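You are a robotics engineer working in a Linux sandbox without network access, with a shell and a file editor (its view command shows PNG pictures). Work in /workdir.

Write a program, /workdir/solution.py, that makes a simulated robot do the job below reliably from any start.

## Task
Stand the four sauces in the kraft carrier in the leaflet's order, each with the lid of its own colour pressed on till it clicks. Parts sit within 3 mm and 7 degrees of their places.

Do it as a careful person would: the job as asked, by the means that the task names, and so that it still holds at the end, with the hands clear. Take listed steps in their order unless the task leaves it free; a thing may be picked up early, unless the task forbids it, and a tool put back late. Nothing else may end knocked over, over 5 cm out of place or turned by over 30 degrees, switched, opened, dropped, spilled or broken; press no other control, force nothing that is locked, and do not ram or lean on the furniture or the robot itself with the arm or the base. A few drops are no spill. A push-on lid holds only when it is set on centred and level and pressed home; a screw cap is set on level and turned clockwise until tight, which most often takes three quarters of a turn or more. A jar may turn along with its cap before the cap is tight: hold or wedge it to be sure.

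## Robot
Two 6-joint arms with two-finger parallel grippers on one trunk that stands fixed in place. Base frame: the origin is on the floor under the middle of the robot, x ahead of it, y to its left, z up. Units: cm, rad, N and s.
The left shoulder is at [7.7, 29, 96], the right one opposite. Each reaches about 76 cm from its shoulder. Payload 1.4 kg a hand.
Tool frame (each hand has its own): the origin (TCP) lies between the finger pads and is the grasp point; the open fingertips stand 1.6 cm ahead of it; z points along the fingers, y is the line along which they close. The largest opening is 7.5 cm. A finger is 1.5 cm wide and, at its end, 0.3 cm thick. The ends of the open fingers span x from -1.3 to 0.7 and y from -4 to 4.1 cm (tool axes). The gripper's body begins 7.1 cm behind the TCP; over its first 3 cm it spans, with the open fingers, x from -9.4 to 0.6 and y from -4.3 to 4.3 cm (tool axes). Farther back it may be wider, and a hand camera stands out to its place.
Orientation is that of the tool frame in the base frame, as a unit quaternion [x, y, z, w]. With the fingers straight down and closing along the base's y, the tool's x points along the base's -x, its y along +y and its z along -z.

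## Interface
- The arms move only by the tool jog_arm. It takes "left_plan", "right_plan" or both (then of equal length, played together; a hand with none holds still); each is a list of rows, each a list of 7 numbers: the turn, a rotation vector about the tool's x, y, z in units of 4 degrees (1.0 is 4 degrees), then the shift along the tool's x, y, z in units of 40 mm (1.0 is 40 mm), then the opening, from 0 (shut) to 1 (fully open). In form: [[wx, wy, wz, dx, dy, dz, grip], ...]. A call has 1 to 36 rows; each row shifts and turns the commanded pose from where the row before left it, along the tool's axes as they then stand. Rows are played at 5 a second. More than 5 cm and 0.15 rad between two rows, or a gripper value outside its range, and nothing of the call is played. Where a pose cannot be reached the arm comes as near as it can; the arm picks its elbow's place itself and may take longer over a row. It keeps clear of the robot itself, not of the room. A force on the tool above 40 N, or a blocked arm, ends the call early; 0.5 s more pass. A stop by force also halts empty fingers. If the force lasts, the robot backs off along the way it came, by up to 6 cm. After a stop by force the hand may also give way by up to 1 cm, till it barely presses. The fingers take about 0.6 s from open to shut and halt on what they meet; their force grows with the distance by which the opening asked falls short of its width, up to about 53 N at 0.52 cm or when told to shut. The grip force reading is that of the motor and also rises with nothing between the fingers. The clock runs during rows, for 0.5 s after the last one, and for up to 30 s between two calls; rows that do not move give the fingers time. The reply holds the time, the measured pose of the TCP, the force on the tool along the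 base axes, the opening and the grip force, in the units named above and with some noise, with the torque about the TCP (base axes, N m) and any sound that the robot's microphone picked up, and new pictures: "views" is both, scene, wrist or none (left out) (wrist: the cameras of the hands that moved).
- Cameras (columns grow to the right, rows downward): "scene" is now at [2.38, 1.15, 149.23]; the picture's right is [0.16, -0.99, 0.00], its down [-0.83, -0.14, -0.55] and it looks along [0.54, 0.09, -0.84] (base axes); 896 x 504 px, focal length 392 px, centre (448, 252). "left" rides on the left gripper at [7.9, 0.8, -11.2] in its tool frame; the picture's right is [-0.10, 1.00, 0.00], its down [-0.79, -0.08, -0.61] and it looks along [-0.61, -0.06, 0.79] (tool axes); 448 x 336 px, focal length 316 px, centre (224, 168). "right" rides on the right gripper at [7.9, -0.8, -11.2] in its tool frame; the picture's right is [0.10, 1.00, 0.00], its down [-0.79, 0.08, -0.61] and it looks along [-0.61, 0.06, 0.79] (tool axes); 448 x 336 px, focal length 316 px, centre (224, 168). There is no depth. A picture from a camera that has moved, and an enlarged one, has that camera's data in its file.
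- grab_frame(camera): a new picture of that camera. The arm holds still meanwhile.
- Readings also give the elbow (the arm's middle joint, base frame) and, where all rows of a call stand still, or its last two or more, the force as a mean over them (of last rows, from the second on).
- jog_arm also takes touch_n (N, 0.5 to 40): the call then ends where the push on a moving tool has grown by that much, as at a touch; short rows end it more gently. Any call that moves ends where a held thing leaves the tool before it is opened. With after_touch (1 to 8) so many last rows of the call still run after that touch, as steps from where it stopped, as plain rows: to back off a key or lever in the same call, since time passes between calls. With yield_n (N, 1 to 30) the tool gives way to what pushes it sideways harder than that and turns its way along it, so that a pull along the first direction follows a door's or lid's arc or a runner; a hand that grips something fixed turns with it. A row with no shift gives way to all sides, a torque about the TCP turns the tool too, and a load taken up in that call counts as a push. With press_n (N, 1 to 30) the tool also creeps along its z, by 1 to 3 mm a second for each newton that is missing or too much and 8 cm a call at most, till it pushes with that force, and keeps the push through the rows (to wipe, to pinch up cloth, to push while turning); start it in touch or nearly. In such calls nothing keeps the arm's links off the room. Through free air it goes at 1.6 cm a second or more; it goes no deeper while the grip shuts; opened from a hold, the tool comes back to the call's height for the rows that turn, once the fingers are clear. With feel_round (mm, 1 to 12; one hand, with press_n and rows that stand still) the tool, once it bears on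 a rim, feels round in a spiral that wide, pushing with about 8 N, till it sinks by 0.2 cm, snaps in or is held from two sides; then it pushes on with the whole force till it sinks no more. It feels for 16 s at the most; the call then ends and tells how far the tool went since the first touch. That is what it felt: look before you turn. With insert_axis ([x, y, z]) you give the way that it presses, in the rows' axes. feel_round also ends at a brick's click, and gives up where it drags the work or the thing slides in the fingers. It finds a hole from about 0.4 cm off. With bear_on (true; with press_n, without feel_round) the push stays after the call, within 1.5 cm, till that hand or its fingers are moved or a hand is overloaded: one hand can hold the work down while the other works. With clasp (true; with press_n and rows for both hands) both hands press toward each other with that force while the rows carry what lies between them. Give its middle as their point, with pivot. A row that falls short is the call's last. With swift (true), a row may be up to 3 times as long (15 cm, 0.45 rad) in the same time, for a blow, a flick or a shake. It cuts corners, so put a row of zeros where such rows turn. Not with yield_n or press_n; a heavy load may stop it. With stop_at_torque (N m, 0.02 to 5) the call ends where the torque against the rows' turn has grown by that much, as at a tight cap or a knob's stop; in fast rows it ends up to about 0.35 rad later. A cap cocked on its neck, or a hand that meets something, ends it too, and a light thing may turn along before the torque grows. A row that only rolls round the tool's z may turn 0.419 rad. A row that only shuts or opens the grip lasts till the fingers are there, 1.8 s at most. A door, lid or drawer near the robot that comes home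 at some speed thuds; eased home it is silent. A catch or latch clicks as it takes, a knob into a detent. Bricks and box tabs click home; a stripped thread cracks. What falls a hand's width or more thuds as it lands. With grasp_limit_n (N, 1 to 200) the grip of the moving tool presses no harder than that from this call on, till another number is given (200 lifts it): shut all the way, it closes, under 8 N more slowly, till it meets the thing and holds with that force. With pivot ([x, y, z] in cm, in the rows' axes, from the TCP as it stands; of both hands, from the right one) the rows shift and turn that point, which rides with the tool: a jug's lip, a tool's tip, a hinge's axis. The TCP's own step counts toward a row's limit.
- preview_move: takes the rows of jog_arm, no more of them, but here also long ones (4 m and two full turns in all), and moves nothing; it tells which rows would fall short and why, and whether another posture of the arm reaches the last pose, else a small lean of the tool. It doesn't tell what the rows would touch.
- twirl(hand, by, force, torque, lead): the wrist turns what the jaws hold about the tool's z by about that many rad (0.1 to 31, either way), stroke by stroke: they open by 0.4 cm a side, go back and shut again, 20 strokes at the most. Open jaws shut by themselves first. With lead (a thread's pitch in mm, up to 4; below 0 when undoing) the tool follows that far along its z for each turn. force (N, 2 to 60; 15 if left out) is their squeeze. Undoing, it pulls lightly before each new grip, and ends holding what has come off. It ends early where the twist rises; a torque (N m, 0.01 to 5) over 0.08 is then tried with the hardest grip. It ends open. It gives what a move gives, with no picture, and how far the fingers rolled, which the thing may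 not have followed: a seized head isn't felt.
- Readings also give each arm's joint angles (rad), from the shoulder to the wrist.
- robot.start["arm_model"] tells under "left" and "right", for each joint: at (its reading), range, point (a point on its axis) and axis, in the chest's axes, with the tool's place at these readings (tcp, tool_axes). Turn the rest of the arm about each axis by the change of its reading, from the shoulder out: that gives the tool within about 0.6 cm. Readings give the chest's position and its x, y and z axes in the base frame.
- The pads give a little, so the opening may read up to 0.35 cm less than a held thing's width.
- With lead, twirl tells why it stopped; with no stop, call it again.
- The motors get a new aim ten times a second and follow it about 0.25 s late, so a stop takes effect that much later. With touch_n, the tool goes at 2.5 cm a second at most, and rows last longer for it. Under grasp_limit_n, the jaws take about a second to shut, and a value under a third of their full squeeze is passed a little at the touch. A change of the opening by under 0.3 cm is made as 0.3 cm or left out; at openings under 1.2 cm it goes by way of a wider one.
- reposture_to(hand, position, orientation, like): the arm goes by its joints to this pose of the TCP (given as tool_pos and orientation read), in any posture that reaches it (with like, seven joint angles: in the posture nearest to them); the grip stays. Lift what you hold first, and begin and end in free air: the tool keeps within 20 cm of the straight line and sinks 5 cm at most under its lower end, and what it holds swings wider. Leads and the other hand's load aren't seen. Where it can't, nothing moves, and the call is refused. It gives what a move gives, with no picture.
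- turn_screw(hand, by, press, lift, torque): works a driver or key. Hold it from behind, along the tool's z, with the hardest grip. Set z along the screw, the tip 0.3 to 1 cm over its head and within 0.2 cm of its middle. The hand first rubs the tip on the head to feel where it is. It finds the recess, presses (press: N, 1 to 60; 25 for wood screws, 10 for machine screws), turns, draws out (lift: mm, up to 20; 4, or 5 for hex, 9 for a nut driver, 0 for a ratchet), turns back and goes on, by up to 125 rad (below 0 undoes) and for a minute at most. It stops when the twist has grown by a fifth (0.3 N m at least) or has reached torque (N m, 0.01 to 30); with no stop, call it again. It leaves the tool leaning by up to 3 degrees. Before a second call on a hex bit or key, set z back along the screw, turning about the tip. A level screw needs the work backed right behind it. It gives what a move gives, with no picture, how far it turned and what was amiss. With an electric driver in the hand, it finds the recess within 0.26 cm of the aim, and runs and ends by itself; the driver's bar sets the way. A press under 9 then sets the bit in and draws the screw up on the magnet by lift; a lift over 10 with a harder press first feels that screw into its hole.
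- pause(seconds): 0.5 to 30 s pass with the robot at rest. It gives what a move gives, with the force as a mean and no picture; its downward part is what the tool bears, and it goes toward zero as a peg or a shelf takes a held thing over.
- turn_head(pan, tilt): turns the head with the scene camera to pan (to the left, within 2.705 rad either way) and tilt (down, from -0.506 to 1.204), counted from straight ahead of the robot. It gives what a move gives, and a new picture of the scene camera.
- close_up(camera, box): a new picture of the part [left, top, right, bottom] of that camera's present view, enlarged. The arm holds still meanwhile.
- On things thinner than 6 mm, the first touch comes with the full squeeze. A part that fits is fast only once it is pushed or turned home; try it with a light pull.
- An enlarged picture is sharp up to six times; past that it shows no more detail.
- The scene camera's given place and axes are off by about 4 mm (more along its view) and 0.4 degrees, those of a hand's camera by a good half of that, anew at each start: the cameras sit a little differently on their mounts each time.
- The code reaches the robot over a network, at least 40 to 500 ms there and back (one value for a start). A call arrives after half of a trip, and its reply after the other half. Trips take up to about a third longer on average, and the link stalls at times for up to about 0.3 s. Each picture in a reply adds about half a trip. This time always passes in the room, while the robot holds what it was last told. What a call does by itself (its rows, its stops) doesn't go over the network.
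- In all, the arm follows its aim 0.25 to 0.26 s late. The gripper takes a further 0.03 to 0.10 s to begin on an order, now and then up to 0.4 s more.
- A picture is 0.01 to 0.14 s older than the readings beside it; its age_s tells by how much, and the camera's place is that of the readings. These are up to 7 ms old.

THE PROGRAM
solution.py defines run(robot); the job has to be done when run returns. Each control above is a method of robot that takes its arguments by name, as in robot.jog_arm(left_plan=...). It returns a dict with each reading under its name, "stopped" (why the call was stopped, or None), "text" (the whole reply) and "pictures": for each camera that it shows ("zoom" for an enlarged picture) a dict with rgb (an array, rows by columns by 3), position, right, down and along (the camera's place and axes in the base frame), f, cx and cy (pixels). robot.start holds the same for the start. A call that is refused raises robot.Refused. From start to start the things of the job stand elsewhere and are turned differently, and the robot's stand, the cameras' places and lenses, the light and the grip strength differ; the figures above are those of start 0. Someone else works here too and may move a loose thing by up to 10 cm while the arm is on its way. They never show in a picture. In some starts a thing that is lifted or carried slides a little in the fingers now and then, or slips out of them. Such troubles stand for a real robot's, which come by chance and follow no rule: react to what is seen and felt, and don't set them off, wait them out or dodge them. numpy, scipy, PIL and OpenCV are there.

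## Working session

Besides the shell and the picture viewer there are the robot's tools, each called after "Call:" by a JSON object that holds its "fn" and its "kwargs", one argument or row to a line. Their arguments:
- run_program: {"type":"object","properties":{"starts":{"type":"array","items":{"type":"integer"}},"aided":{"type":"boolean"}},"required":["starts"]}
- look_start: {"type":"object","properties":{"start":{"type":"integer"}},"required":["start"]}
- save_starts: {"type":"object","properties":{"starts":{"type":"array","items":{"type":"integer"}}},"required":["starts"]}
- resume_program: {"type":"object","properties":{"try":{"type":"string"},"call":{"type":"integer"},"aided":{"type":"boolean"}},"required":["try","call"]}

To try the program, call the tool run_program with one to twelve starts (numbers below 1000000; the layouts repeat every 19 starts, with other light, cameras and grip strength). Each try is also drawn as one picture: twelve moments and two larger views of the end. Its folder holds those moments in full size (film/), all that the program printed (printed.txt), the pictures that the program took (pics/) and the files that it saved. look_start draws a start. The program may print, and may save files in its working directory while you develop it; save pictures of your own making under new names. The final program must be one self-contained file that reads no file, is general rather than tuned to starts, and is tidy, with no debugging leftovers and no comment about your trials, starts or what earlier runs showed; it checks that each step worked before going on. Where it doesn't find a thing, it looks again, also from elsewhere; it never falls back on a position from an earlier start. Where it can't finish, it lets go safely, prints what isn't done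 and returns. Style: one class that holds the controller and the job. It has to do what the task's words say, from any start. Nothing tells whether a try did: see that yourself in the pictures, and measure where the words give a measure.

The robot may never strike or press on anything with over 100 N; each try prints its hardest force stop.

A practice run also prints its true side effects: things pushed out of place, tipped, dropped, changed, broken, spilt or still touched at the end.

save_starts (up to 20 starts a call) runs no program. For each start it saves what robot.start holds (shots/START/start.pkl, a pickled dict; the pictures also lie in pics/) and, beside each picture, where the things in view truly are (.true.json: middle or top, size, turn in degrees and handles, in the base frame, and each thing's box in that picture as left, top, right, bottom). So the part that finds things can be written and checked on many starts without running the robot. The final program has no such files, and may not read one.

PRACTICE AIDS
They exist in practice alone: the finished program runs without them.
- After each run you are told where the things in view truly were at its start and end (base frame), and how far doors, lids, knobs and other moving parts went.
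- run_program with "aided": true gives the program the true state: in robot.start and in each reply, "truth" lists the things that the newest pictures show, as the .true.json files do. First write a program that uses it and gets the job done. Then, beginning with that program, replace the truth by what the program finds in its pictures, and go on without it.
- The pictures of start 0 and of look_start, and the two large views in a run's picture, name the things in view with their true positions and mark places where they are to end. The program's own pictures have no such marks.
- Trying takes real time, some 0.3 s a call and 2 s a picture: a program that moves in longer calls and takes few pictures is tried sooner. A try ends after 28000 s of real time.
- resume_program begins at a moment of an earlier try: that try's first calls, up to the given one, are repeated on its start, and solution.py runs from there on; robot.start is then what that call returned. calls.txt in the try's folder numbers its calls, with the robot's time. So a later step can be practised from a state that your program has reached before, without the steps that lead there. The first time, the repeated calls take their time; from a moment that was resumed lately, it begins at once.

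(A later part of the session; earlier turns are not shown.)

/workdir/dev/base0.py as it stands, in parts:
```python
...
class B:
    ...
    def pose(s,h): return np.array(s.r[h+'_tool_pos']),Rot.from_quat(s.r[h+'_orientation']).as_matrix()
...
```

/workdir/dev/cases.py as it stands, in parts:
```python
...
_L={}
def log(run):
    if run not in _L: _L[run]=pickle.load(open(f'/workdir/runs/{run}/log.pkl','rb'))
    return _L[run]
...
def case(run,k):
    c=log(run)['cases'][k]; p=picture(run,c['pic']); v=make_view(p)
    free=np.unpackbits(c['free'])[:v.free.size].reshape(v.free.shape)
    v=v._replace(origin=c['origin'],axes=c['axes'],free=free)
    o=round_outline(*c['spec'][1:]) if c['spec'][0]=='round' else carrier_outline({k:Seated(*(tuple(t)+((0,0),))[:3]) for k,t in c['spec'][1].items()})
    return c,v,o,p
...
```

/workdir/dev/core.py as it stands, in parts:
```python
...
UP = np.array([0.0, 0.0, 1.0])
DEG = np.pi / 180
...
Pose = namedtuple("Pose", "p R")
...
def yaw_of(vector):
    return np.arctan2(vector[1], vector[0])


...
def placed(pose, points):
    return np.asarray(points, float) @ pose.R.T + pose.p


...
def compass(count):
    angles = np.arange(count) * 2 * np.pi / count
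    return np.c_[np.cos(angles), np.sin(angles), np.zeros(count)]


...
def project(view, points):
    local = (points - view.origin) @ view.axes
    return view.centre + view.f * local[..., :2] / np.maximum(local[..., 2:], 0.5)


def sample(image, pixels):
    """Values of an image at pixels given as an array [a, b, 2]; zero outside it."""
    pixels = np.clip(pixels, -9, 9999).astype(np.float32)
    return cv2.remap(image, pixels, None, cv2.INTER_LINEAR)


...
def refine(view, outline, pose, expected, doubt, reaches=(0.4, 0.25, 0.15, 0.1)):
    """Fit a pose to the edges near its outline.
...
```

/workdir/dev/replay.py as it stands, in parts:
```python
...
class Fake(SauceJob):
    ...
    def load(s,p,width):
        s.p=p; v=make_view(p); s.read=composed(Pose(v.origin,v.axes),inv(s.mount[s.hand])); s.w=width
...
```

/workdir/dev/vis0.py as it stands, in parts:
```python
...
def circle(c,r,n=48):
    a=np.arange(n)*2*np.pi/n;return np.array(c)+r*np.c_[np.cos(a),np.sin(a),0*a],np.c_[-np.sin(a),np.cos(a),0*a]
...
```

```bash
cd /workdir/runs; grep -v "drive" 026_start101/printed.txt | sed -n '/SURVEY c125/,$p' | grep -v "^ *$" | cut -c1-260 | head -130
```

```text
SURVEY c125 t=229 [40.48 -7.37 78.  ] -139 0:rc(0.06,-0.07) 1:yc(-0.06,-0.02) 2:gc(-0.06,-0.06) 3:bc(-0.02,0.01) ['bl', 'gl', 'rl', 'yl']
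   TRUE carrier [39.6, -6.9, 77.0] -139.0 0 red_cup 0.08,0.06,z78.0 t0 | yellow_cup -0.02,0.07,z78.0 t0 | green_cup -0.05,0.00,z78.0 t0 | black_cup -0.02,0.01,z78.0 t0
PLAN lid right lean 15 [0, 0] [ 56.28 -32.38  76.63] [47.43 -1.28 78.9 ]
 [167] sight_thing c127 share 0.83 seen 0.91 dp [-0.58  0.09 -0.33] dw [-1.33 -3.23  0.  ]
 [168] sight_thing c129 share 0.89 seen 1.00 dp [0.28 0.21 0.18] dw [-0.36 -0.31 -0.  ]
   nudge 2 [-0.42 -0.4   1.98] -> [0.07 0.03 1.95]
 [169] sight_thing c133 share 0.93 seen 1.00 dp [-0.04 -0.02 -0.02] dw [-0.24  0.22 -0.  ]
   grip right 0 28 -> 4.93 29.0
 [170] ~sight_held c135 share 0.85 seen 1.00 dp [-0.04  0.1   0.01] dw [0.47 0.   0.  ]
   centre right [0.45 0.09 1.98]
 [171] ~sight_held c138 share 0.61 seen 1.00 dp [-0.01 -0.    0.01] dw [ 0.42  0.14 -0.  ]
 [177] ~sight_carrier c138 share 0.12 seen 0.19 dp [0.02 0.04 0.13] dw [ 0.23 -0.13  0.67]
 [178] sight_carrier c138 share 0.93 seen 0.23 dp [0.05 1.19 0.34] dw [1.09 1.9  1.87]
 [179] ~sight_carrier c138 share 0.67 seen 0.23 dp [-0.1  -0.07  0.04] dw [-1.53 -0.09  0.03]
 [180] ~sight_carrier c138 share 0.55 seen 0.09 dp [ 0.25 -0.09 -0.03] dw [0.64 0.33 1.08]
   off [-0.48 -1.19  5.14] lean 1.3 F [-8.4, -7.6, -1.4]
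 [181] ~sight_held c140 share 0.78 seen 1.00 dp [-0.01 -0.01  0.02] dw [-0.15  0.43  0.  ]
 [182] ~sight_carrier c140 share 0.93 seen 0.19 dp [-0.01  0.2   0.12] dw [ 0.24 -0.23  0.18]
   off [-0.1  -0.32  1.53] lean 1.1 F [-8.6, -6.7, 0.2]
   nudge 7 [-0.1  -0.32  1.53] -> [0.11 0.04 1.53]
 [183] ~sight_held c149 share 0.85 seen 1.00 dp [-0.02 -0.01  0.02] dw [ 0.01 -0.06  0.  ]
 [184] ~sight_carrier c149 share 0.93 seen 0.20 dp [0.01 0.08 0.02] dw [ 0.1  -0.1   0.07]
   off [ 0.01 -0.12  0.17] lean 0.2 F [0.0, -0.8, 2.0]
  !! 152 jog_arm None {'heard': 'snap'}
   press True [(2, 1, 8), (5, 3, 11), (1, 1, 12), (-1, -2, 6)]
   grip right 6.2299999999999995 None -> 6.23 0.0
 [185] find_carrier c158 share 0.80 seen 1.00 dp [-0.35  0.09  0.68] dw [-0.01  0.01  0.04]
SURVEY c159 t=291 [40.48 -7.36 78.  ] -139 0:rl(0.06,0.01) 1:yc(-0.07,-0.02) 2:gc(-0.06,-0.06) 3:bc(-0.03,0.00) ['bl', 'gl', 'yl']
   TRUE carrier [39.6, -6.9, 77.0] -139.0 0 red_cup 0.08,0.06,z78.0 t0 | yellow_cup -0.09,-0.01,z78.0 t0 | green_cup -0.05,0.00,z78.0 t0 | black_cup -0.02,0.01,z78.0 t0 | red_lid 0.08,0.06,z79.4 t0
PLAN lid right lean 10 [0, 0] [ 47.3  -38.83  76.55] [42.87 -5.27 78.9 ]
 [192] sight_thing c161 share 0.73 seen 0.91 dp [-0.75 -0.29 -0.32] dw [-1.86 -2.5   0.  ]
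 [193] sight_thing c163 share 0.89 seen 1.00 dp [0.13 0.15 0.11] dw [-0.38 -0.47 -0.  ]
   nudge 1 [-0.2  -0.16  2.25] -> [-0.19  0.03  2.15]
 [194] sight_thing c166 share 0.84 seen 1.00 dp [ 0.08 -0.01 -0.08] dw [-0.11  0.01 -0.  ]
   grip right 0 28 -> 4.91 28.0
 [195] ~sight_held c168 share 0.87 seen 1.00 dp [-0.02  0.01 -0.04] dw [ 0.07 -0.01  0.  ]
   centre right [-0.06  0.    2.07]
 [196] ~sight_held c171 share 0.66 seen 1.00 dp [-0.05 -0.01  0.05] dw [0.42 0.36 0.  ]
 [202] ~sight_carrier c171 share 0.00 seen 0.20 dp [0. 0. 0.] dw [ 0.  0. -0.]
 [203] sight_carrier c171 share 0.79 seen 0.25 dp [-0.26  1.82  0.37] dw [1.13 1.9  1.97]
 [204] ~sight_carrier c171 share 0.46 seen 0.41 dp [-0.01 -0.03 -0.03] dw [-0.26  0.92 -0.24]
 [205] ~sight_carrier c171 share 0.61 seen 0.28 dp [-0.04 -0.01  0.03] dw [-0.1   0.06 -0.1 ]
   off [-0.11 -1.74  5.32] lean 1.5 F [-7.3, -5.4, -0.8]
 [206] ~sight_held c173 share 0.77 seen 1.00 dp [ 0.02 -0.01  0.  ] dw [-0.06 -0.31 -0.  ]
 [207] ~sight_carrier c173 share 0.91 seen 0.31 dp [-0.09  0.09 -0.02] dw [-0.07  0.03  0.07]
   off [ 0.24 -0.01  1.81] lean 0.6 F [-6.9, -7.0, 0.7]
   nudge 2 [ 0.24 -0.01  1.81] -> [-0.02  0.01  1.8 ]
 [208] ~sight_held c177 share 0.78 seen 1.00 dp [-0.02  0.    0.02] dw [-0.02 -0.07  0.  ]
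 [209] ~sight_carrier c177 share 0.88 seen 0.35 dp [-0.    0.09  0.02] dw [0.19 0.16 0.19]
   off [-0.06 -0.1   0.18] lean 0.4 F [1.3, 0.1, 2.1]
  !! 182 jog_arm None {'heard': 'snap'}
   press True [(2, 0, 6), (0, -1, 8), (-2, -2, 11), (1, 0, 14), (-2, -3, 18), (-2, -1, 6)]
   grip right 6.21 None -> 6.21 0.1
 [210] find_carrier c188 share 0.77 seen 1.00 dp [-0.37  0.09  0.7 ] dw [ 0.01 -0.01  0.02]
SURVEY c189 t=344 [40.48 -7.34 78.  ] -139 0:rl(0.07,0.01) 1:yl(0.05,-0.00) 2:gc(-0.06,-0.06) 3:bc(-0.02,0.01) ['bl', 'gl']
   TRUE carrier [39.6, -6.9, 77.0] -139.0 0 red_cup 0.08,0.06,z78.0 t0 | yellow_cup 0.05,-0.00,z78.0 t0 | green_cup -0.12,-0.07,z78.0 t0 | black_cup -0.02,0.01,z78.0 t0 | red_lid 0.08,0.06,z79.4 t0 | yellow_lid 0.05,-0.00,z79.4 t0
PLAN lid right lean 15 [0, 0] [ 55.29 -39.87  76.64] [38.14 -9.29 78.9 ]
 [215] sight_thing c191 share 0.76 seen 0.77 dp [-0.66 -0.29 -0.3 ] dw [-0.33 -2.52  0.  ]
 [216] sight_thing c193 share 0.85 seen 1.00 dp [0.15 0.31 0.22] dw [-1.58 -0.59 -0.  ]
   nudge 1 [-0.17 -0.19  2.06] -> [-0.17 -0.03  2.01]
 [217] sight_thing c196 share 0.87 seen 1.00 dp [ 0.06 -0.01 -0.12] dw [-0.48 -0.01 -0.  ]
   grip right 0 28 -> 4.91 28.2
 [218] ~sight_held c198 share 0.88 seen 1.00 dp [-0.03  0.01  0.01] dw [0.54 0.32 0.  ]
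   centre right [ 0.06 -0.    2.09]
 [219] ~sight_held c201 share 0.62 seen 1.00 dp [-0.    0.01  0.02] dw [ 0.5  -0.04 -0.  ]
 [225] ~sight_carrier c201 share 0.07 seen 0.31 dp [-0.15  0.23  0.09] dw [ 0.07 -0.19  0.53]
 [226] sight_carrier c201 share 0.82 seen 0.33 dp [-0.26  1.65  0.29] dw [0.65 2.03 1.58]
 [227] ~sight_carrier c201 share 0.61 seen 0.45 dp [ 0.01  0.01 -0.01] dw [-0.99 -0.72 -0.04]
 [228] ~sight_carrier c201 share 0.59 seen 0.27 dp [-0.07 -0.12  0.07] dw [1.74 2.99 0.04]
   off [ 0.04 -1.61  5.59] lean 2.5 F [1.4, -1.2, -3.4]
 [229] ~sight_held c203 share 0.66 seen 1.00 dp [-0.02 -0.03  0.02] dw [-0.43  0.12  0.  ]
 [235] ~sight_carrier c203 share 0.77 seen 0.48 dp [-0.26  0.22 -0.08] dw [0.34 0.21 0.52]
   off [ 0.04 -0.14  1.55] lean 0.7 F [-5.3, -4.8, 0.6]
   nudge 3 [ 0.04 -0.14  1.55] -> [-0.02 -0.01  1.62]
 [236] ~sight_held c208 share 0.76 seen 1.00 dp [ 0.   -0.01  0.02] dw [ 0.02 -0.21 -0.  ]
 [237] ~sight_carrier c208 share 0.67 seen 0.51 dp [ 0.12  0.1  -0.  ] dw [ 0.39  0.02 -0.15]
   off [-0.27 -0.24  0.78] lean 0.8 F [0.3, 1.1, 9.7]
   press False [(1, 1, 13), (-1, 0, 15), (-1, 1, 16), (-1, -1, 18), (-1, 0, 20), (-2, -1, 23), (-1, -1, 25), (-2, -1, 26), (1, 0, 28), (0, 0, 31), (1, -2, 33), (-2, -3, 8)]
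 [238] ~sight_held c222 share 0.19 seen 1.00 dp [-0.   -0.   -0.03] dw [ 0.34 -0.07 -0.  ]
   SLID [-0.25  0.   -0.02] [ -0.39 -17.55   0.15]
 [244] ~sight_carrier c222 share 0.76 seen 0.39 dp [0.1  0.16 0.02] dw [-0.65 -0.3  -0.19]
   off [ 0.29 -0.03  3.91] lean 18.4 F [0.2, -1.2, -3.7]
 [245] ~sight_held c224 share 0.74 seen 1.00 dp [-0.02 -0.    0.01] dw [ 0.19  0.58 -0.  ]
 [246] ~sight_carrier c224 share 0.80 seen 0.39 dp [-0.29 -0.07 -0.18] dw [0.31 0.48 0.72]
   off [0.28 0.15 1.94] lean 0.5 F [-7.1, -6.1, 0.3]
   nudge 3 [0.28 0.15 1.94] -> [ 0.04 -0.03  2.13]
 [247] ~sight_held c229 share 0.76 seen 1.00 dp [ 0.01 -0.    0.03] dw [ 0.29 -0.33 -0.  ]
 [248] ~sight_carrier c229 share 0.81 seen 0.32 dp [ 0.13  0.14 -0.05] dw [ 0.22  0.1  -0.24]
   off [-0.34 -0.34  0.81] lean 0.5 F [0.9, -0.5, 5.7]
 [249] ~sight_held c231 share 0.76 seen 1.00 dp [-0.    0.   -0.05] dw [-0.39  0.25  0.  ]
 [250] ~sight_carrier c231 share 0.80 seen 0.44 dp [-0.1  -0.23 -0.  ] dw [-0.36  0.05 -0.1 ]
   off [0.15 0.27 3.56] lean 0.4 F [1.2, 1.2, -4.2]
 [251] ~sight_held c233 share 0.75 seen 1.00 dp [ 0.02  0.02 -0.03] dw [ 0.27 -0.29 -0.  ]
 [252] ~sight_carrier c233 share 0.73 seen 0.34 dp [0.04 0.18 0.04] dw [0.33 0.01 0.28]
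   off [-0.18 -0.19  1.52] lean 0.0 F [0.1, 0.5, 2.3]
   nudge 4 [-0.18 -0.19  1.52] -> [-0.03 -0.02  1.13]
 [253] ~sight_held c239 share 0.66 seen 1.00 dp [ 0.04  0.02 -0.15] dw [-0.39  0.39  0.  ]
   SLID [-0.05  0.    0.14] [ 0.12  0.53 -0.  ]
 [259] ~sight_carrier c239 share 0.84 seen 0.30 dp [-0.03  0.02 -0.05] dw [ 0.1   0.06 -0.09]
   off [-0.01 -0.12 -0.04] lean 0.0 F [-0.8, -1.2, 4.3]
  !! 243 jog_arm None {'heard': 'snap'}
   press True [(0, 0, 6), (-1, -1, 8), (-2, -1, 12), (-1, 0, 15), (0, 0, 6)]
   grip right 6.1499999999999995 None -> 6.15 0.0
 [260] find_carrier c249 share 0.76 seen 1.00 dp [-0.32  0.32  0.69] dw [ 0.   -0.05  0.01]
SURVEY c250 t=445 [40.52 -7.09 78.  ] -139 0:rl(0.07,0.02) 1:yl(0.04,0.00) 2:gl(0.04,0.03) 3:bc(-0.03,-0.01) ['bl']
   TRUE carrier [39.7, -6.6, 77.0] -139.0 0 red_cup 0.08,0.06,z78.0 t0 | yellow_cup 0.12,0.07,z78.0 t0 | green_cup 0.09,0.01,z78.0 t0 | black_cup -0.02,0.01,z78.0 t0 | red_lid 0.08,0.06,z79.4 t0 | yellow_lid 0.12,0.07,z79.4 t0 | green_lid 0.09,0.01,z79.4 t0
PLAN lid right lean 10 [0, 0] [ 48.43 -30.29  76.8 ] [ 33.51 -13.15  78.9 ]
 [263] sight_thing c252 share 0.75 seen 1.00 dp [-0.42 -0.09 -0.59] dw [-0.43 -1.94  0.  ]
 [264] sight_thing c254 share 0.92 seen 1.00 dp [0.08 0.14 0.02] dw [-0.27 -1.21  0.  ]
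   nudge 0 [ 0.03 -0.18  2.71] -> [ 0.03 -0.18  2.71]
 [265] sight_thing c256 share 0.89 seen 1.00 dp [0.03 0.18 0.01] dw [-0.56 -0.26 -0.  ]
 [266] sight_thing c258 share 0.87 seen 1.00 dp [-0.03 -0.04  0.09] dw [-0.   -0.17  0.  ]
   nudge 0 [0.08 0.03 2.52] -> [0.08 0.03 2.52]
 [267] sight_thing c260 share 0.86 seen 1.00 dp [ 0.08  0.03 -0.05] dw [-0.23  0.09 -0.  ]
   grip right 0 28 -> 4.91 28.8
 [268] ~sight_held c262 share 0.83 seen 1.00 dp [ 0.01 -0.    0.  ] dw [0.24 0.22 0.  ]
   centre right [ 0.25 -0.    1.97]
 [269] ~sight_held c265 share 0.75 seen 1.00 dp [ 0.01  0.01 -0.01] dw [ 0.2  -0.11  0.  ]
 [270] ~sight_carrier c265 share 0.06 seen 0.53 dp [ 0.04  0.03 -0.01] dw [-0.16  0.15 -0.02]
 [271] sight_carrier c265 share 0.81 seen 0.44 dp [-0.5   1.48  0.48] dw [0.93 2.14 2.12]
 [272] ~sight_carrier c265 share 0.55 seen 0.44 dp [-0.03 -0.02  0.03] dw [-0.59 -0.09  0.11]
 [273] ~sight_carrier c265 share 0.57 seen 0.38 dp [ 0.09  0.08 -0.02] dw [ 0.    0.39 -0.09]
   off [ 0.1  -1.1   5.22] lean 2.7 F [6.6, 3.5, -0.5]
 [274] ~sight_held c267 share 0.71 seen 1.00 dp [ 0.01 -0.    0.  ] dw [0.2  0.26 0.  ]
 [275] ~sight_carrier c267 share 0.77 seen 0.38 dp [-0.05  0.16 -0.09] dw [ 0.1  -0.23  0.06]
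   off [-0.18 -0.37  1.59] lean 0.9 F [-0.1, -0.8, 2.8]
   nudge 4 [-0.18 -0.37  1.59] -> [ 0.04 -0.03  1.36]
 [276] ~sight_held c273 share 0.75 seen 1.00 dp [ 0.01  0.01 -0.01] dw [ 0.27 -0.17  0.  ]
 [277] ~sight_carrier c273 share 0.69 seen 0.39 dp [-0.04  0.07 -0.05] dw [-0.2  -0.35  0.12]
   off [-0.08 -0.18  0.76] lean 0.3 F [0.7, -1.3, 10.2]
```

```bash
cd /workdir/runs; cat > /tmp/pr.py <<'E'
import re,glob,numpy as np
rows=[]
for f in sorted(glob.glob('0[12]*_start*/printed.txt')):
    L=open(f).read().split('\n'); last=None; nud=None
    for i,l in enumerate(L):
        m=re.match(r'\s+off \[(.*?)\] lean ([\d.]+)',l)
        if m: last=(np.array(m.group(1).split(),float),float(m.group(2)))
        m=re.match(r'\s+press (True|False) \[(.*)',l)
        if m and last is not None:
            n=len(re.findall(r'\(',m.group(2)))
            rows.append((f.split('/')[0],last[0],last[1],m.group(1),n))
print(len(rows), sum(r[3]=='False' for r in rows))
for r in rows:
    if r[3]=='False' or r[1][2]>0.45: print(r[0],r[1],'%.2f'%np.hypot(*r[1][:2]),r[2],r[3],r[4])
E
python3 /tmp/pr.py
```

```text
222 21
010_start0 [ 0.07 -0.04  0.63] 0.08 5.1 True 7
010_start0 [0.19 0.04 0.51] 0.19 4.8 True 5
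011_start0 [0.08 0.12 0.59] 0.14 1.3 True 3
011_start1 [0.22 0.17 0.55] 0.28 15.5 True 9
011_start13 [-0.08 -0.26  0.45] 0.27 15.1 False 11
011_start13 [0.04 0.05 0.17] 0.06 0.2 False 11
011_start13 [ 0.06 -0.17  0.58] 0.18 1.8 True 9
011_start13 [0.57 0.18 0.55] 0.60 1.0 False 11
011_start13 [0.33 0.06 0.55] 0.34 1.3 False 11
011_start13 [0.39 0.16 0.96] 0.42 10.4 False 11
011_start7 [0.06 0.17 0.48] 0.18 0.5 True 6
011_start7 [ 0.13 -0.25  0.64] 0.28 5.0 False 11
011_start7 [ 0.18 -0.02  0.57] 0.18 0.3 True 7
011_start7 [ 0.52 -0.04  0.78] 0.52 6.3 False 11
011_start7 [-0.04 -0.11  0.42] 0.12 16.5 False 11
012_start2 [ 0.25 -0.06  0.52] 0.26 1.8 True 6
012_start2 [-0.73 -0.51  0.48] 0.89 0.3 False 11
012_start4 [0.1  0.03 0.77] 0.10 0.8 True 6
012_start8 [0.14 0.1  0.54] 0.17 0.8 True 7
012_start8 [0.15 0.34 0.87] 0.37 1.8 True 6
012_start9 [0.28 0.02 0.75] 0.28 0.5 True 5
013_start11 [0.17 0.13 0.73] 0.21 0.4 True 5
014_start15 [0.11 0.05 0.46] 0.12 0.0 True 6
014_start15 [0.1  0.01 0.48] 0.10 0.3 True 6
014_start16 [ 0.04 -0.09  0.74] 0.10 0.4 True 8
014_start17 [0.   0.01 0.68] 0.01 1.1 True 6
015_start20 [0.17 0.15 0.51] 0.23 0.5 True 7
015_start20 [0.08 0.1  0.63] 0.13 0.4 True 6
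015_start23 [-0.05  0.15  0.46] 0.16 0.5 True 5
015_start23 [ 0.12 -0.    0.49] 0.12 0.4 True 7
015_start24 [0.12 0.06 0.5 ] 0.13 0.1 True 4
016_start21 [ 0.24 -0.12  0.78] 0.27 0.4 True 6
017_start19 [0.22 0.21 0.7 ] 0.30 0.6 True 8
017_start20 [0.36 0.12 0.76] 0.38 0.0 False 12
017_start20 [0.29 0.02 0.75] 0.29 0.0 False 12
017_start20 [0.36 0.11 0.77] 0.38 0.3 False 12
017_start20 [ 0.17 -0.1   0.75] 0.20 0.0 False 12
017_start20 [ 0.25 -0.02  0.67] 0.25 0.0 False 12
017_start20 [0.25 0.01 0.74] 0.25 0.5 False 12
017_start20 [0.21 0.06 0.74] 0.22 0.0 False 12
017_start20 [0.24 0.23 0.72] 0.33 0.2 False 12
017_start20 [0.17 0.11 0.7 ] 0.20 0.0 False 12
017_start20 [0.2  0.05 0.66] 0.21 0.0 False 12
023_start110 [0.07 0.05 0.67] 0.09 0.4 True 2
023_start36 [ 0.11 -0.    0.69] 0.11 0.4 True 6
023_start37 [0.09 0.14 0.76] 0.17 1.1 True 4
026_start101 [-0.27 -0.24  0.78] 0.36 0.8 False 12
026_start101 [-0.08 -0.18  0.76] 0.20 0.3 False 12
026_start101 [-0.11 -0.12  0.73] 0.16 0.0 True 6
026_start108 [0.1  0.1  0.52] 0.14 0.0 True 6
```

```bash
cd /workdir/dev; cat see.py | head -30; python3 see.py 026_start125 131 132 133 139 149 169 175 185 205
```

```text
from cases import *
import sys
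ims=[];run=None
for a in sys.argv[1:]:
    if 'start' in a: run=a; continue
    for k in range(int(a.split('-')[0]),int(a.split('-')[-1])+1):
        c,v,o,p=case(run,k); im=show(v,o,Pose(*c['fit'][0]),'%d %s %.2f'%(k,c['who'],c['fit'][1]),448/v.rgb.shape[1],0); ims.append(im)
sheet(ims,4)
```

View /workdir/pics/a.png

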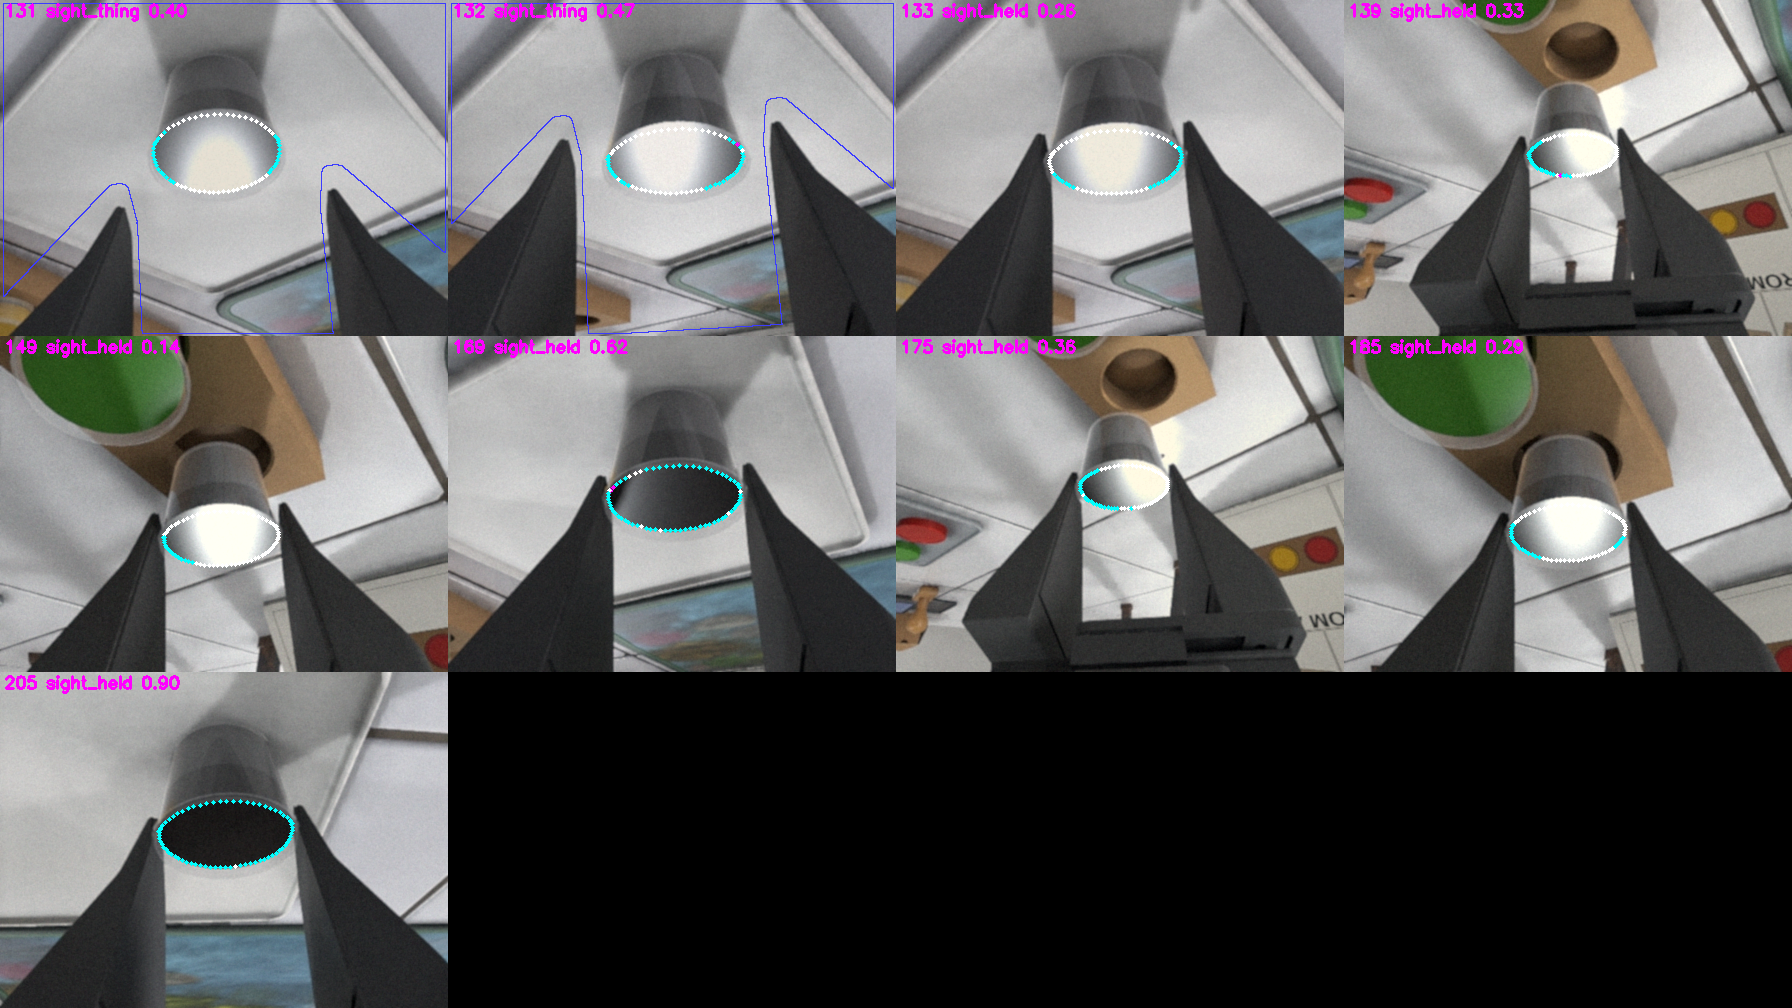

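```bash
cd /workdir/dev; cat cases.py; cat > t46.py <<'E'
from cases import *
import core, glob, pickle, sys
from multiprocessing import Pool
old=core.find_edges
def new(view, pixels, normals, tints, reach):
    steps = np.arange(-np.ceil(reach) - 2, np.ceil(reach) + 2.1, 0.5)
    line = pixels[:, None] + steps[:, None] * normals[:, None]
    across = np.c_[-normals[:, 1], normals[:, 0]][:, None]
    shades = sum(sample(view.shades, line + k * across) for k in (-2, -1, 0, 1, 2)) / 5
    slopes = -gaussian_filter1d(shades, 1.8, axis=1, order=1)
    glaring = np.roll(shades.min(axis=2) > GL, 4, axis=1)
    fall = np.maximum.reduce([np.sum(slopes * tints[:, None, :3], axis=2),
                      np.linalg.norm(slopes, axis=2) * tints[:, 3:], glaring * slopes.mean(axis=2)])
    merit = fall * sample(view.free, line) / (1 + (steps / (1.5 * reach)) ** 2)
    rows, k = np.arange(len(pixels)), merit[:, 4:-4].argmax(axis=1) + 4
    before, peak, after = fall[rows, k - 1], fall[rows, k], fall[rows, k + 1]
    fine = np.clip(0.5 * (before - after) / np.minimum(before - 2 * peak + after, -1e-9), -1, 1)
    sharp = (peak > 0.01) & (peak >= np.maximum(before, after))
    return steps[k] + 0.5 * fine, sharp
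def job(run):
    global GL
    out=[]
    n=len(load(run)['cases'])
    for k in range(n):
        c=load(run)['cases'][k]
        if c['who'] not in ('sight_held','sight_thing','sight_carrier'): continue
        if c['who']=='sight_carrier' and c['fit'][1]<0.6: continue
        c,v,o,p=case(run,k); e=Pose(*c['expected']); f0=Pose(*c['fit'][0])
        res=[]
        for fe,g in ((old,0),(new,0.25),(new,0.15)):
            GL=g; core.find_edges=fe
            f=core.refine(v,o,e if c['who']=='sight_held' else f0,e,c['doubt'],(0.15,0.1) if c['who']=='sight_held' else (0.4,0.25,0.15,0.1))
            res.append((f.share,f.pose.p))
        out.append((run,k,c['who'],c['spec'][1:] if c['spec'][0]=='round' else 'carrier',res))
    return out
if __name__=='__main__':
    runs=[f.split('/')[-2] for f in sorted(glob.glob('/workdir/runs/02[36]_start*/log.pkl'))]
    R=sum(Pool(4).map(job,runs),[])
    pickle.dump(R,open('/tmp/t46.pkl','wb'))
    for j in (1,2):
        print('variant',j)
        for who in ('sight_held','sight_thing','sight_carrier'):
            d=np.array([(r[4][j][0]-r[4][0][0],np.linalg.norm(r[4][j][1]-r[4][0][1])) for r in R if r[2]==who])
            print(who,len(d),'dshare mean %.3f min %.2f max %.2f'%(d[:,0].mean(),d[:,0].min(),d[:,0].max()),'dp p99 %.3f max %.3f'%(np.percentile(d[:,1],99),d[:,1].max()))
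    for r in R:
        if max(abs(r[4][j][0]-r[4][0][0]) for j in (1,2))>0.08 or max(np.linalg.norm(r[4][j][1]-r[4][0][1]) for j in (1,2))>0.06:
            print(r[:4],[round(x[0],2) for x in r[4]],np.round(r[4][1][1]-r[4][0][1],2),np.round(r[4][2][1]-r[4][0][1],2))
E
nproc; timeout 560 python3 t46.py
```

```text
from core import *
import pickle, glob
np.set_printoptions(precision=2, suppress=True, linewidth=170)
_L={}
def log(run):
    if run not in _L: _L[run]=pickle.load(open(f'/workdir/runs/{run}/log.pkl','rb'))
    return _L[run]
def picture(run,k):
    p=dict(log(run)['pics'][k]); p['rgb']=cv2.imdecode(p['rgb'],1); return p
def case(run,k):
    c=log(run)['cases'][k]; p=picture(run,c['pic']); v=make_view(p)
    free=np.unpackbits(c['free'])[:v.free.size].reshape(v.free.shape)
    v=v._replace(origin=c['origin'],axes=c['axes'],free=free)
    o=round_outline(*c['spec'][1:]) if c['spec'][0]=='round' else carrier_outline({k:Seated(*(tuple(t)+((0,0),))[:3]) for k,t in c['spec'][1].items()})
    return c,v,o,p
def draw(v,o,pose,text='',scale=1,rgb=None,dots=True):
    im=np.clip((v.rgb[...,:3]*190 if rgb is None else rgb),0,255).astype(np.uint8)
    im=cv2.resize(im,None,fx=scale,fy=scale,interpolation=cv2.INTER_CUBIC)
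    P=traced(v,o,pose)[0]
    if dots:
      for u in project(v,P[in_sight(v,P)]): cv2.circle(im,tuple(np.round((u+.5)*scale-.5).astype(int).tolist()),1,(0,255,255),-1)
    cv2.putText(im,text,(4,16),0,0.55,(255,0,255),2); return im
def sheet(ims,n=4,name='a',size=None):
    if size: ims=[cv2.resize(i,size,interpolation=cv2.INTER_AREA) for i in ims]
    h=max(i.shape[0] for i in ims);w=max(i.shape[1] for i in ims)
    W=np.zeros((h*((len(ims)+n-1)//n),w*min(n,len(ims)),3),np.uint8)
    for k,i in enumerate(ims): W[k//n*h:k//n*h+i.shape[0],k%n*w:k%n*w+i.shape[1]]=i
    cv2.imwrite(f'/workdir/pics/{name}.png',W[...,::-1])
def show(v,o,pose,text='',scale=3,half=230,reach=0.15):
    im=draw(v,o,pose,'',scale,dots=False); P,N,t=traced(v,o,pose); per=v.f/np.linalg.norm(pose.p-v.origin); px=project(v,P)
    off,sh=find_edges(v,px,N,t,max(reach*per,1.5)); g=max(0.025,0.5/per)
    for u,n,f,s,ok in zip(px,N,off,sh,in_sight(v,P)):
        if not ok: continue
        c=(0,255,255) if s and abs(f)/per<2*g else (255,0,255) if s else (255,255,255)
        a=tuple(np.round((u+.5)*scale-.5).astype(int).tolist()); b=tuple(np.round((u+f*n*s+.5)*scale-.5).astype(int).tolist())
        cv2.circle(im,a,2,c,-1); cv2.line(im,a,b,c,1)
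    im[cv2.resize(cv2.morphologyEx(v.free,cv2.MORPH_GRADIENT,np.ones((2,2))),im.shape[1::-1])>0]=(60,60,255)
    u=(project(v,pose.p)*scale).astype(int)
    if half: im=np.pad(im,((half,half),(half,half),(0,0)))[u[1]:u[1]+2*half,u[0]:u[0]+2*half].copy()
    cv2.putText(im,text,(4,16),0,0.55,(255,0,255),2); return im
2multiprocessing.pool.RemoteTraceback: 
"""
Traceback (most recent call last):
  File "/workdir/dev/t46.py", line 23, in job
    n=len(load(run)['cases'])
          ^^^^
NameError: name 'load' is not defined. Did you mean: 'Load'?
"""

The above exception was the direct cause of the following exception:

Traceback (most recent call last):
  File "/workdir/dev/t46.py", line 38, in <module>
    R=sum(Pool(4).map(job,runs),[])
          ~~~~~~~~~~~^^^^^^^^^^
NameError: name 'load' is not defined
```

```bash
cd /workdir/dev; sed -i 's/load(run)/log(run)/g; s/Pool(4)/Pool(2)/' t46.py; OMP_NUM_THREADS=1 timeout 570 python3 t46.py
```

```text
variant 1
sight_held 463 dshare mean 0.010 min -0.14 max 0.40 dp p99 0.056 max 0.228
sight_thing 355 dshare mean 0.006 min -0.18 max 0.49 dp p99 0.223 max 0.916
sight_carrier 492 dshare mean -0.000 min -0.11 max 0.03 dp p99 0.006 max 0.031
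variant 2
sight_held 463 dshare mean 0.012 min -0.44 max 0.42 dp p99 0.095 max 0.217
sight_thing 355 dshare mean 0.008 min -0.29 max 0.31 dp p99 0.324 max 1.241
sight_carrier 492 dshare mean -0.000 min -0.07 max 0.06 dp p99 0.009 max 0.028
('023_start101', 42, 'sight_thing', ('cup', 'red')) [np.float64(0.61), np.float64(0.79), np.float64(0.81)] [-0.03  0.01  0.02] [-0.03  0.01  0.02]
('023_start101', 44, 'sight_held', ('squeezed cup', 'red')) [np.float64(0.44), np.float64(0.69), np.float64(0.71)] [-0.01  0.02  0.01] [0.   0.01 0.  ]
('023_start101', 54, 'sight_held', ('squeezed cup', 'red')) [np.float64(0.54), np.float64(0.79), np.float64(0.79)] [-0.    0.01  0.  ] [ 0.    0.01 -0.  ]
('023_start101', 61, 'sight_held', ('squeezed cup', 'red')) [np.float64(0.6), np.float64(0.61), np.float64(0.76)] [ 0. -0. -0.] [ 0.01 -0.01 -0.01]
('023_start101', 85, 'sight_thing', ('cup', 'yellow')) [np.float64(0.68), np.float64(0.89), np.float64(0.85)] [ 0.03 -0.01 -0.03] [ 0.04 -0.01 -0.04]
('023_start101', 86, 'sight_held', ('squeezed cup', 'yellow')) [np.float64(0.64), np.float64(0.71), np.float64(0.74)] [ 0.01 -0.    0.01] [-0.01  0.    0.02]
('023_start104', 122, 'sight_held', ('squeezed cup', 'green')) [np.float64(0.79), np.float64(0.79), np.float64(0.56)] [0. 0. 0.] [-0.03  0.01  0.02]
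('023_start110', 61, 'sight_thing', ('cup', 'red')) [np.float64(0.78), np.float64(0.85), np.float64(0.86)] [ 0.02 -0.01 -0.02] [ 0.02 -0.01 -0.03]
('023_start110', 62, 'sight_held', ('squeezed cup', 'red')) [np.float64(0.71), np.float64(0.89), np.float64(0.9)] [ 0.01 -0.   -0.01] [ 0.01 -0.   -0.02]
('023_start34', 41, 'sight_thing', ('cup', 'red')) [np.float64(0.81), np.float64(0.93), np.float64(0.93)] [ 0. -0.  0.] [ 0. -0.  0.]
('023_start34', 42, 'sight_thing', ('cup', 'red')) [np.float64(0.58), np.float64(0.4), np.float64(0.29)] [-0.62  0.26  0.63] [-0.94  0.38  0.72]
('023_start34', 43, 'sight_held', ('squeezed cup', 'red')) [np.float64(0.43), np.float64(0.56), np.float64(0.46)] [ 0.03 -0.01 -0.01] [-0.07  0.08 -0.05]
('023_start34', 49, 'sight_held', ('squeezed cup', 'red')) [np.float64(0.4), np.float64(0.42), np.float64(0.57)] [ 0.  0. -0.] [ 0.02 -0.02 -0.01]
('023_start34', 167, 'sight_thing', ('lid', 'red')) [np.float64(0.76), np.float64(0.87), np.float64(0.87)] [ 0.  0. -0.] [ 0.  0. -0.]
('023_start35', 54, 'sight_held', ('squeezed cup', 'red')) [np.float64(0.82), np.float64(0.85), np.float64(0.9)] [ 0. -0. -0.] [ 0.01 -0.   -0.01]
('023_start35', 56, 'sight_held', ('squeezed cup', 'red')) [np.float64(0.72), np.float64(0.83), np.float64(0.82)] [ 0. -0.  0.] [0. 0. 0.]
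('023_start36', 53, 'sight_thing', ('cup', 'red')) [np.float64(0.61), np.float64(0.57), np.float64(0.61)] [-0.01  0.01  0.01] [-0.2   0.08  0.16]
('023_start36', 54, 'sight_thing', ('cup', 'red')) [np.float64(0.57), np.float64(0.5), np.float64(0.58)] [-0.15  0.06  0.08] [-0.37  0.15  0.23]
('023_start36', 55, 'sight_held', ('squeezed cup', 'red')) [np.float64(0.06), np.float64(0.11), np.float64(0.24)] [-0.04  0.01 -0.03] [-0.05 -0.05 -0.01]
('023_start36', 138, 'sight_held', ('squeezed cup', 'green')) [np.float64(0.72), np.float64(0.72), np.float64(0.28)] [0. 0. 0.] [-0.03  0.12 -0.03]
('023_start36', 170, 'sight_held', ('squeezed cup', 'black')) [np.float64(0.54), np.float64(0.4), np.float64(0.36)] [ 0.03 -0.    0.05] [ 0.02 -0.    0.05]
('023_start36', 195, 'sight_thing', ('lid', 'red')) [np.float64(0.89), np.float64(0.81), np.float64(0.83)] [ 0.  0. -0.] [-0.01  0.    0.  ]
('023_start37', 150, 'sight_held', ('squeezed cup', 'black')) [np.float64(0.5), np.float64(0.61), np.float64(0.68)] [ 0.01 -0.01 -0.01] [ 0.   -0.   -0.01]
('023_start37', 157, 'sight_held', ('squeezed cup', 'black')) [np.float64(0.5), np.float64(0.74), np.float64(0.74)] [-0.02  0.03  0.01] [-0.01  0.03  0.01]
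('026_start101', 44, 'sight_thing', ('cup', 'red')) [np.float64(0.65), np.float64(0.81), np.float64(0.83)] [ 0.03 -0.01 -0.02] [ 0.03 -0.01 -0.03]
('026_start101', 46, 'sight_held', ('squeezed cup', 'red')) [np.float64(0.51), np.float64(0.74), np.float64(0.72)] [-0.01  0.02  0.02] [-0.01  0.02  0.02]
('026_start101', 56, 'sight_held', ('squeezed cup', 'red')) [np.float64(0.68), np.float64(0.81), np.float64(0.81)] [-0.01  0.01  0.01] [-0.02  0.03  0.02]
('026_start101', 87, 'sight_thing', ('cup', 'yellow')) [np.float64(0.69), np.float64(0.86), np.float64(0.88)] [ 0.03 -0.01 -0.03] [ 0.04 -0.01 -0.03]
('026_start101', 88, 'sight_held', ('squeezed cup', 'yellow')) [np.float64(0.69), np.float64(0.83), np.float64(0.88)] [-0.  0.  0.] [ 0. -0.  0.]
('026_start108', 142, 'sight_held', ('squeezed cup', 'black')) [np.float64(0.75), np.float64(0.78), np.float64(0.85)] [ 0.  0. -0.] [-0.    0.01  0.01]
('026_start108', 144, 'sight_held', ('squeezed cup', 'black')) [np.float64(0.71), np.float64(0.74), np.float64(0.89)] [ 0.   -0.01 -0.01] [-0.02  0.03  0.03]
('026_start124', 42, 'sight_thing', ('cup', 'red')) [np.float64(0.39), np.float64(0.5), np.float64(0.47)] [-0.01  0.01  0.02] [-0.    0.    0.01]
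('026_start124', 43, 'sight_held', ('squeezed cup', 'red')) [np.float64(0.11), np.float64(0.22), np.float64(0.29)] [ 0.   -0.01  0.02] [ 0.   -0.02  0.02]
('026_start124', 49, 'sight_held', ('squeezed cup', 'red')) [np.float64(0.01), np.float64(0.42), np.float64(0.43)] [ 0.02 -0.08  0.21] [ 0.03 -0.08  0.2 ]
('026_start124', 59, 'sight_held', ('squeezed cup', 'red')) [np.float64(0.47), np.float64(0.68), np.float64(0.68)] [-0.01  0.03  0.01] [-0.    0.03 -0.  ]
('026_start124', 66, 'sight_held', ('squeezed cup', 'red')) [np.float64(0.44), np.float64(0.72), np.float64(0.75)] [ 0.02 -0.02 -0.03] [ 0.02 -0.02 -0.03]
('026_start124', 121, 'sight_thing', ('cup', 'green')) [np.float64(0.67), np.float64(0.81), np.float64(0.82)] [-0.01  0.    0.  ] [-0.01  0.    0.01]
('026_start124', 146, 'sight_thing', ('cup', 'black')) [np.float64(0.56), np.float64(0.75), np.float64(0.79)] [ 0.02 -0.01 -0.02] [ 0.02 -0.01 -0.02]
('026_start124', 147, 'sight_thing', ('cup', 'black')) [np.float64(0.67), np.float64(0.78), np.float64(0.79)] [ 0.45 -0.11 -0.26] [ 0.45 -0.11 -0.26]
('026_start125', 19, 'sight_thing', ('cup', 'red')) [np.float64(0.61), np.float64(0.83), np.float64(0.83)] [ 0.01 -0.   -0.01] [ 0.02 -0.01 -0.02]
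('026_start125', 20, 'sight_held', ('squeezed cup', 'red')) [np.float64(0.18), np.float64(0.49), np.float64(0.47)] [0.09 0.07 0.06] [0.08 0.08 0.07]
('026_start125', 52, 'sight_thing', ('cup', 'yellow')) [np.float64(0.64), np.float64(0.81), np.float64(0.76)] [ 0.01 -0.   -0.  ] [ 0.01 -0.   -0.  ]
('026_start125', 95, 'sight_held', ('squeezed cup', 'green')) [np.float64(0.61), np.float64(0.76), np.float64(0.79)] [0.   0.01 0.02] [0.   0.01 0.02]
('026_start125', 105, 'sight_held', ('squeezed cup', 'green')) [np.float64(0.57), np.float64(0.71), np.float64(0.75)] [0.   0.01 0.03] [0.   0.01 0.02]
('026_start125', 112, 'sight_held', ('squeezed cup', 'green')) [np.float64(0.61), np.float64(0.74), np.float64(0.82)] [-0.    0.01  0.03] [-0.    0.01  0.02]
('026_start125', 130, 'sight_thing', ('cup', 'black')) [np.float64(0.54), np.float64(0.61), np.float64(0.67)] [-0.02  0.    0.  ] [-0.   -0.   -0.02]
('026_start125', 131, 'sight_thing', ('cup', 'black')) [np.float64(0.4), np.float64(0.4), np.float64(0.56)] [0. 0. 0.] [ 0.01 -0.    0.  ]
('026_start125', 132, 'sight_thing', ('cup', 'black')) [np.float64(0.47), np.float64(0.5), np.float64(0.56)] [-0.18  0.1   0.05] [-0.28  0.19  0.09]
('026_start125', 133, 'sight_held', ('squeezed cup', 'black')) [np.float64(0.26), np.float64(0.51), np.float64(0.51)] [-0.09  0.07 -0.04] [-0.1   0.07 -0.04]
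('026_start125', 139, 'sight_held', ('squeezed cup', 'black')) [np.float64(0.33), np.float64(0.54), np.float64(0.53)] [-0.01  0.03  0.  ] [-0.02  0.06 -0.01]
('026_start125', 149, 'sight_held', ('squeezed cup', 'black')) [np.float64(0.14), np.float64(0.31), np.float64(0.35)] [-0.01  0.01 -0.  ] [-0.02  0.01 -0.02]
('026_start125', 167, 'sight_thing', ('cup', 'black')) [np.float64(0.6), np.float64(0.6), np.float64(0.76)] [0. 0. 0.] [-0.    0.    0.01]
('026_start125', 175, 'sight_held', ('squeezed cup', 'black')) [np.float64(0.36), np.float64(0.56), np.float64(0.57)] [-0.03  0.06  0.03] [-0.02  0.05  0.03]
('026_start125', 185, 'sight_held', ('squeezed cup', 'black')) [np.float64(0.29), np.float64(0.32), np.float64(0.39)] [-0.01  0.    0.  ] [-0.  0. -0.]
('026_start125', 313, 'sight_carrier', 'carrier') [np.float64(0.89), np.float64(0.78), np.float64(0.86)] [ 0.   -0.   -0.01] [ 0.    0.01 -0.01]
('026_start128', 49, 'sight_held', ('squeezed cup', 'red')) [np.float64(0.44), np.float64(0.67), np.float64(0.69)] [-0.02  0.04  0.02] [-0.02  0.03  0.02]
('026_start131', 62, 'sight_thing', ('cup', 'red')) [np.float64(0.42), np.float64(0.9), np.float64(0.72)] [ 0.18 -0.07 -0.14] [ 0.15 -0.06 -0.12]
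('026_start131', 63, 'sight_thing', ('cup', 'red')) [np.float64(0.51), np.float64(0.51), np.float64(0.72)] [-0.35  0.14  0.19] [ 0.24 -0.1  -0.15]
('026_start131', 64, 'sight_held', ('squeezed cup', 'red')) [np.float64(0.49), np.float64(0.53), np.float64(0.65)] [ 0.01 -0.   -0.  ] [ 0.06 -0.02 -0.05]
('026_start131', 70, 'sight_held', ('squeezed cup', 'red')) [np.float64(0.6), np.float64(0.61), np.float64(0.68)] [-0.01  0.01  0.01] [-0.02  0.04  0.01]
('026_start131', 87, 'sight_held', ('squeezed cup', 'red')) [np.float64(0.58), np.float64(0.61), np.float64(0.71)] [ 0.02 -0.04 -0.02] [ 0.03 -0.05 -0.03]
('026_start131', 111, 'sight_thing', ('cup', 'yellow')) [np.float64(0.47), np.float64(0.6), np.float64(0.65)] [ 0.    0.01 -0.  ] [ 0.01  0.01 -0.  ]
('026_start131', 112, 'sight_held', ('squeezed cup', 'yellow')) [np.float64(0.39), np.float64(0.56), np.float64(0.57)] [0.   0.01 0.02] [0.   0.01 0.02]
```

```bash
cd /workdir/dev; cat > t47.py <<'E'
from cases import *
import cases, glob, pickle
from multiprocessing import Pool
def job(run):
    out=[]
    for k,c in enumerate(log(run)['cases']):
        if c['who'] not in ('sight_held','sight_thing') or 'cup' not in c['spec'][1]: continue
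        c,v,o,p=case(run,k); f=Pose(*c['fit'][0])
        pts=placed(f,np.vstack([compass(24)*r for r in (0.5,1.0,1.5,1.8)])-0.22*UP)
        rgb=sample(v.rgb,project(v,pts)[None])[0]
        g=np.mean(rgb.min(axis=1)>0.6)
        d=f.p-v.origin; d/=np.linalg.norm(d)
        out.append((run,k,c['who'],c['spec'][2],g,c['fit'][1],yaw_of(d)/DEG,np.arccos(-d[2])/DEG,*f.p))
    cases._L.clear()
    return out
if __name__=='__main__':
    runs=[f.split('/')[-2] for f in sorted(glob.glob('/workdir/runs/0[12]*_start*/log.pkl')) if int(f.split('/')[-2][:3])>=14]
    def safe(r):
        try: return job(r)
        except Exception as e: print(r,e); return []
    R=sum(map(safe,runs),[])
    pickle.dump(R,open('/tmp/t47.pkl','wb'))
    im=np.full((600,1200,3),255,np.uint8)
    for az in range(-150,151,30): cv2.line(im,(600+4*az,0),(600+4*az,600),(200,200,200)); cv2.putText(im,str(az),(600+4*az,590),0,.5,(0,0,0))
    for z in range(20,80,10): cv2.line(im,(0,(z-20)*10),(1200,(z-20)*10),(200,200,200)); cv2.putText(im,str(z),(0,(z-20)*10+14),0,.5,(0,0,0))
    for r in sorted(R,key=lambda r:r[4]):
        cv2.circle(im,(int(600+4*r[6]),int((r[7]-20)*10)),3 if r[4]<0.05 else 5,(200,150,0) if r[4]<0.05 else (0,200,255) if r[4]<0.3 else (0,0,255),-1)
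    cv2.imwrite('/workdir/pics/a.png',im); print(len(R),np.mean([r[4]>0.3 for r in R]))
E
OMP_NUM_THREADS=1 timeout 570 python3 t47.py
```

```text
1272 0.11163522012578617
```

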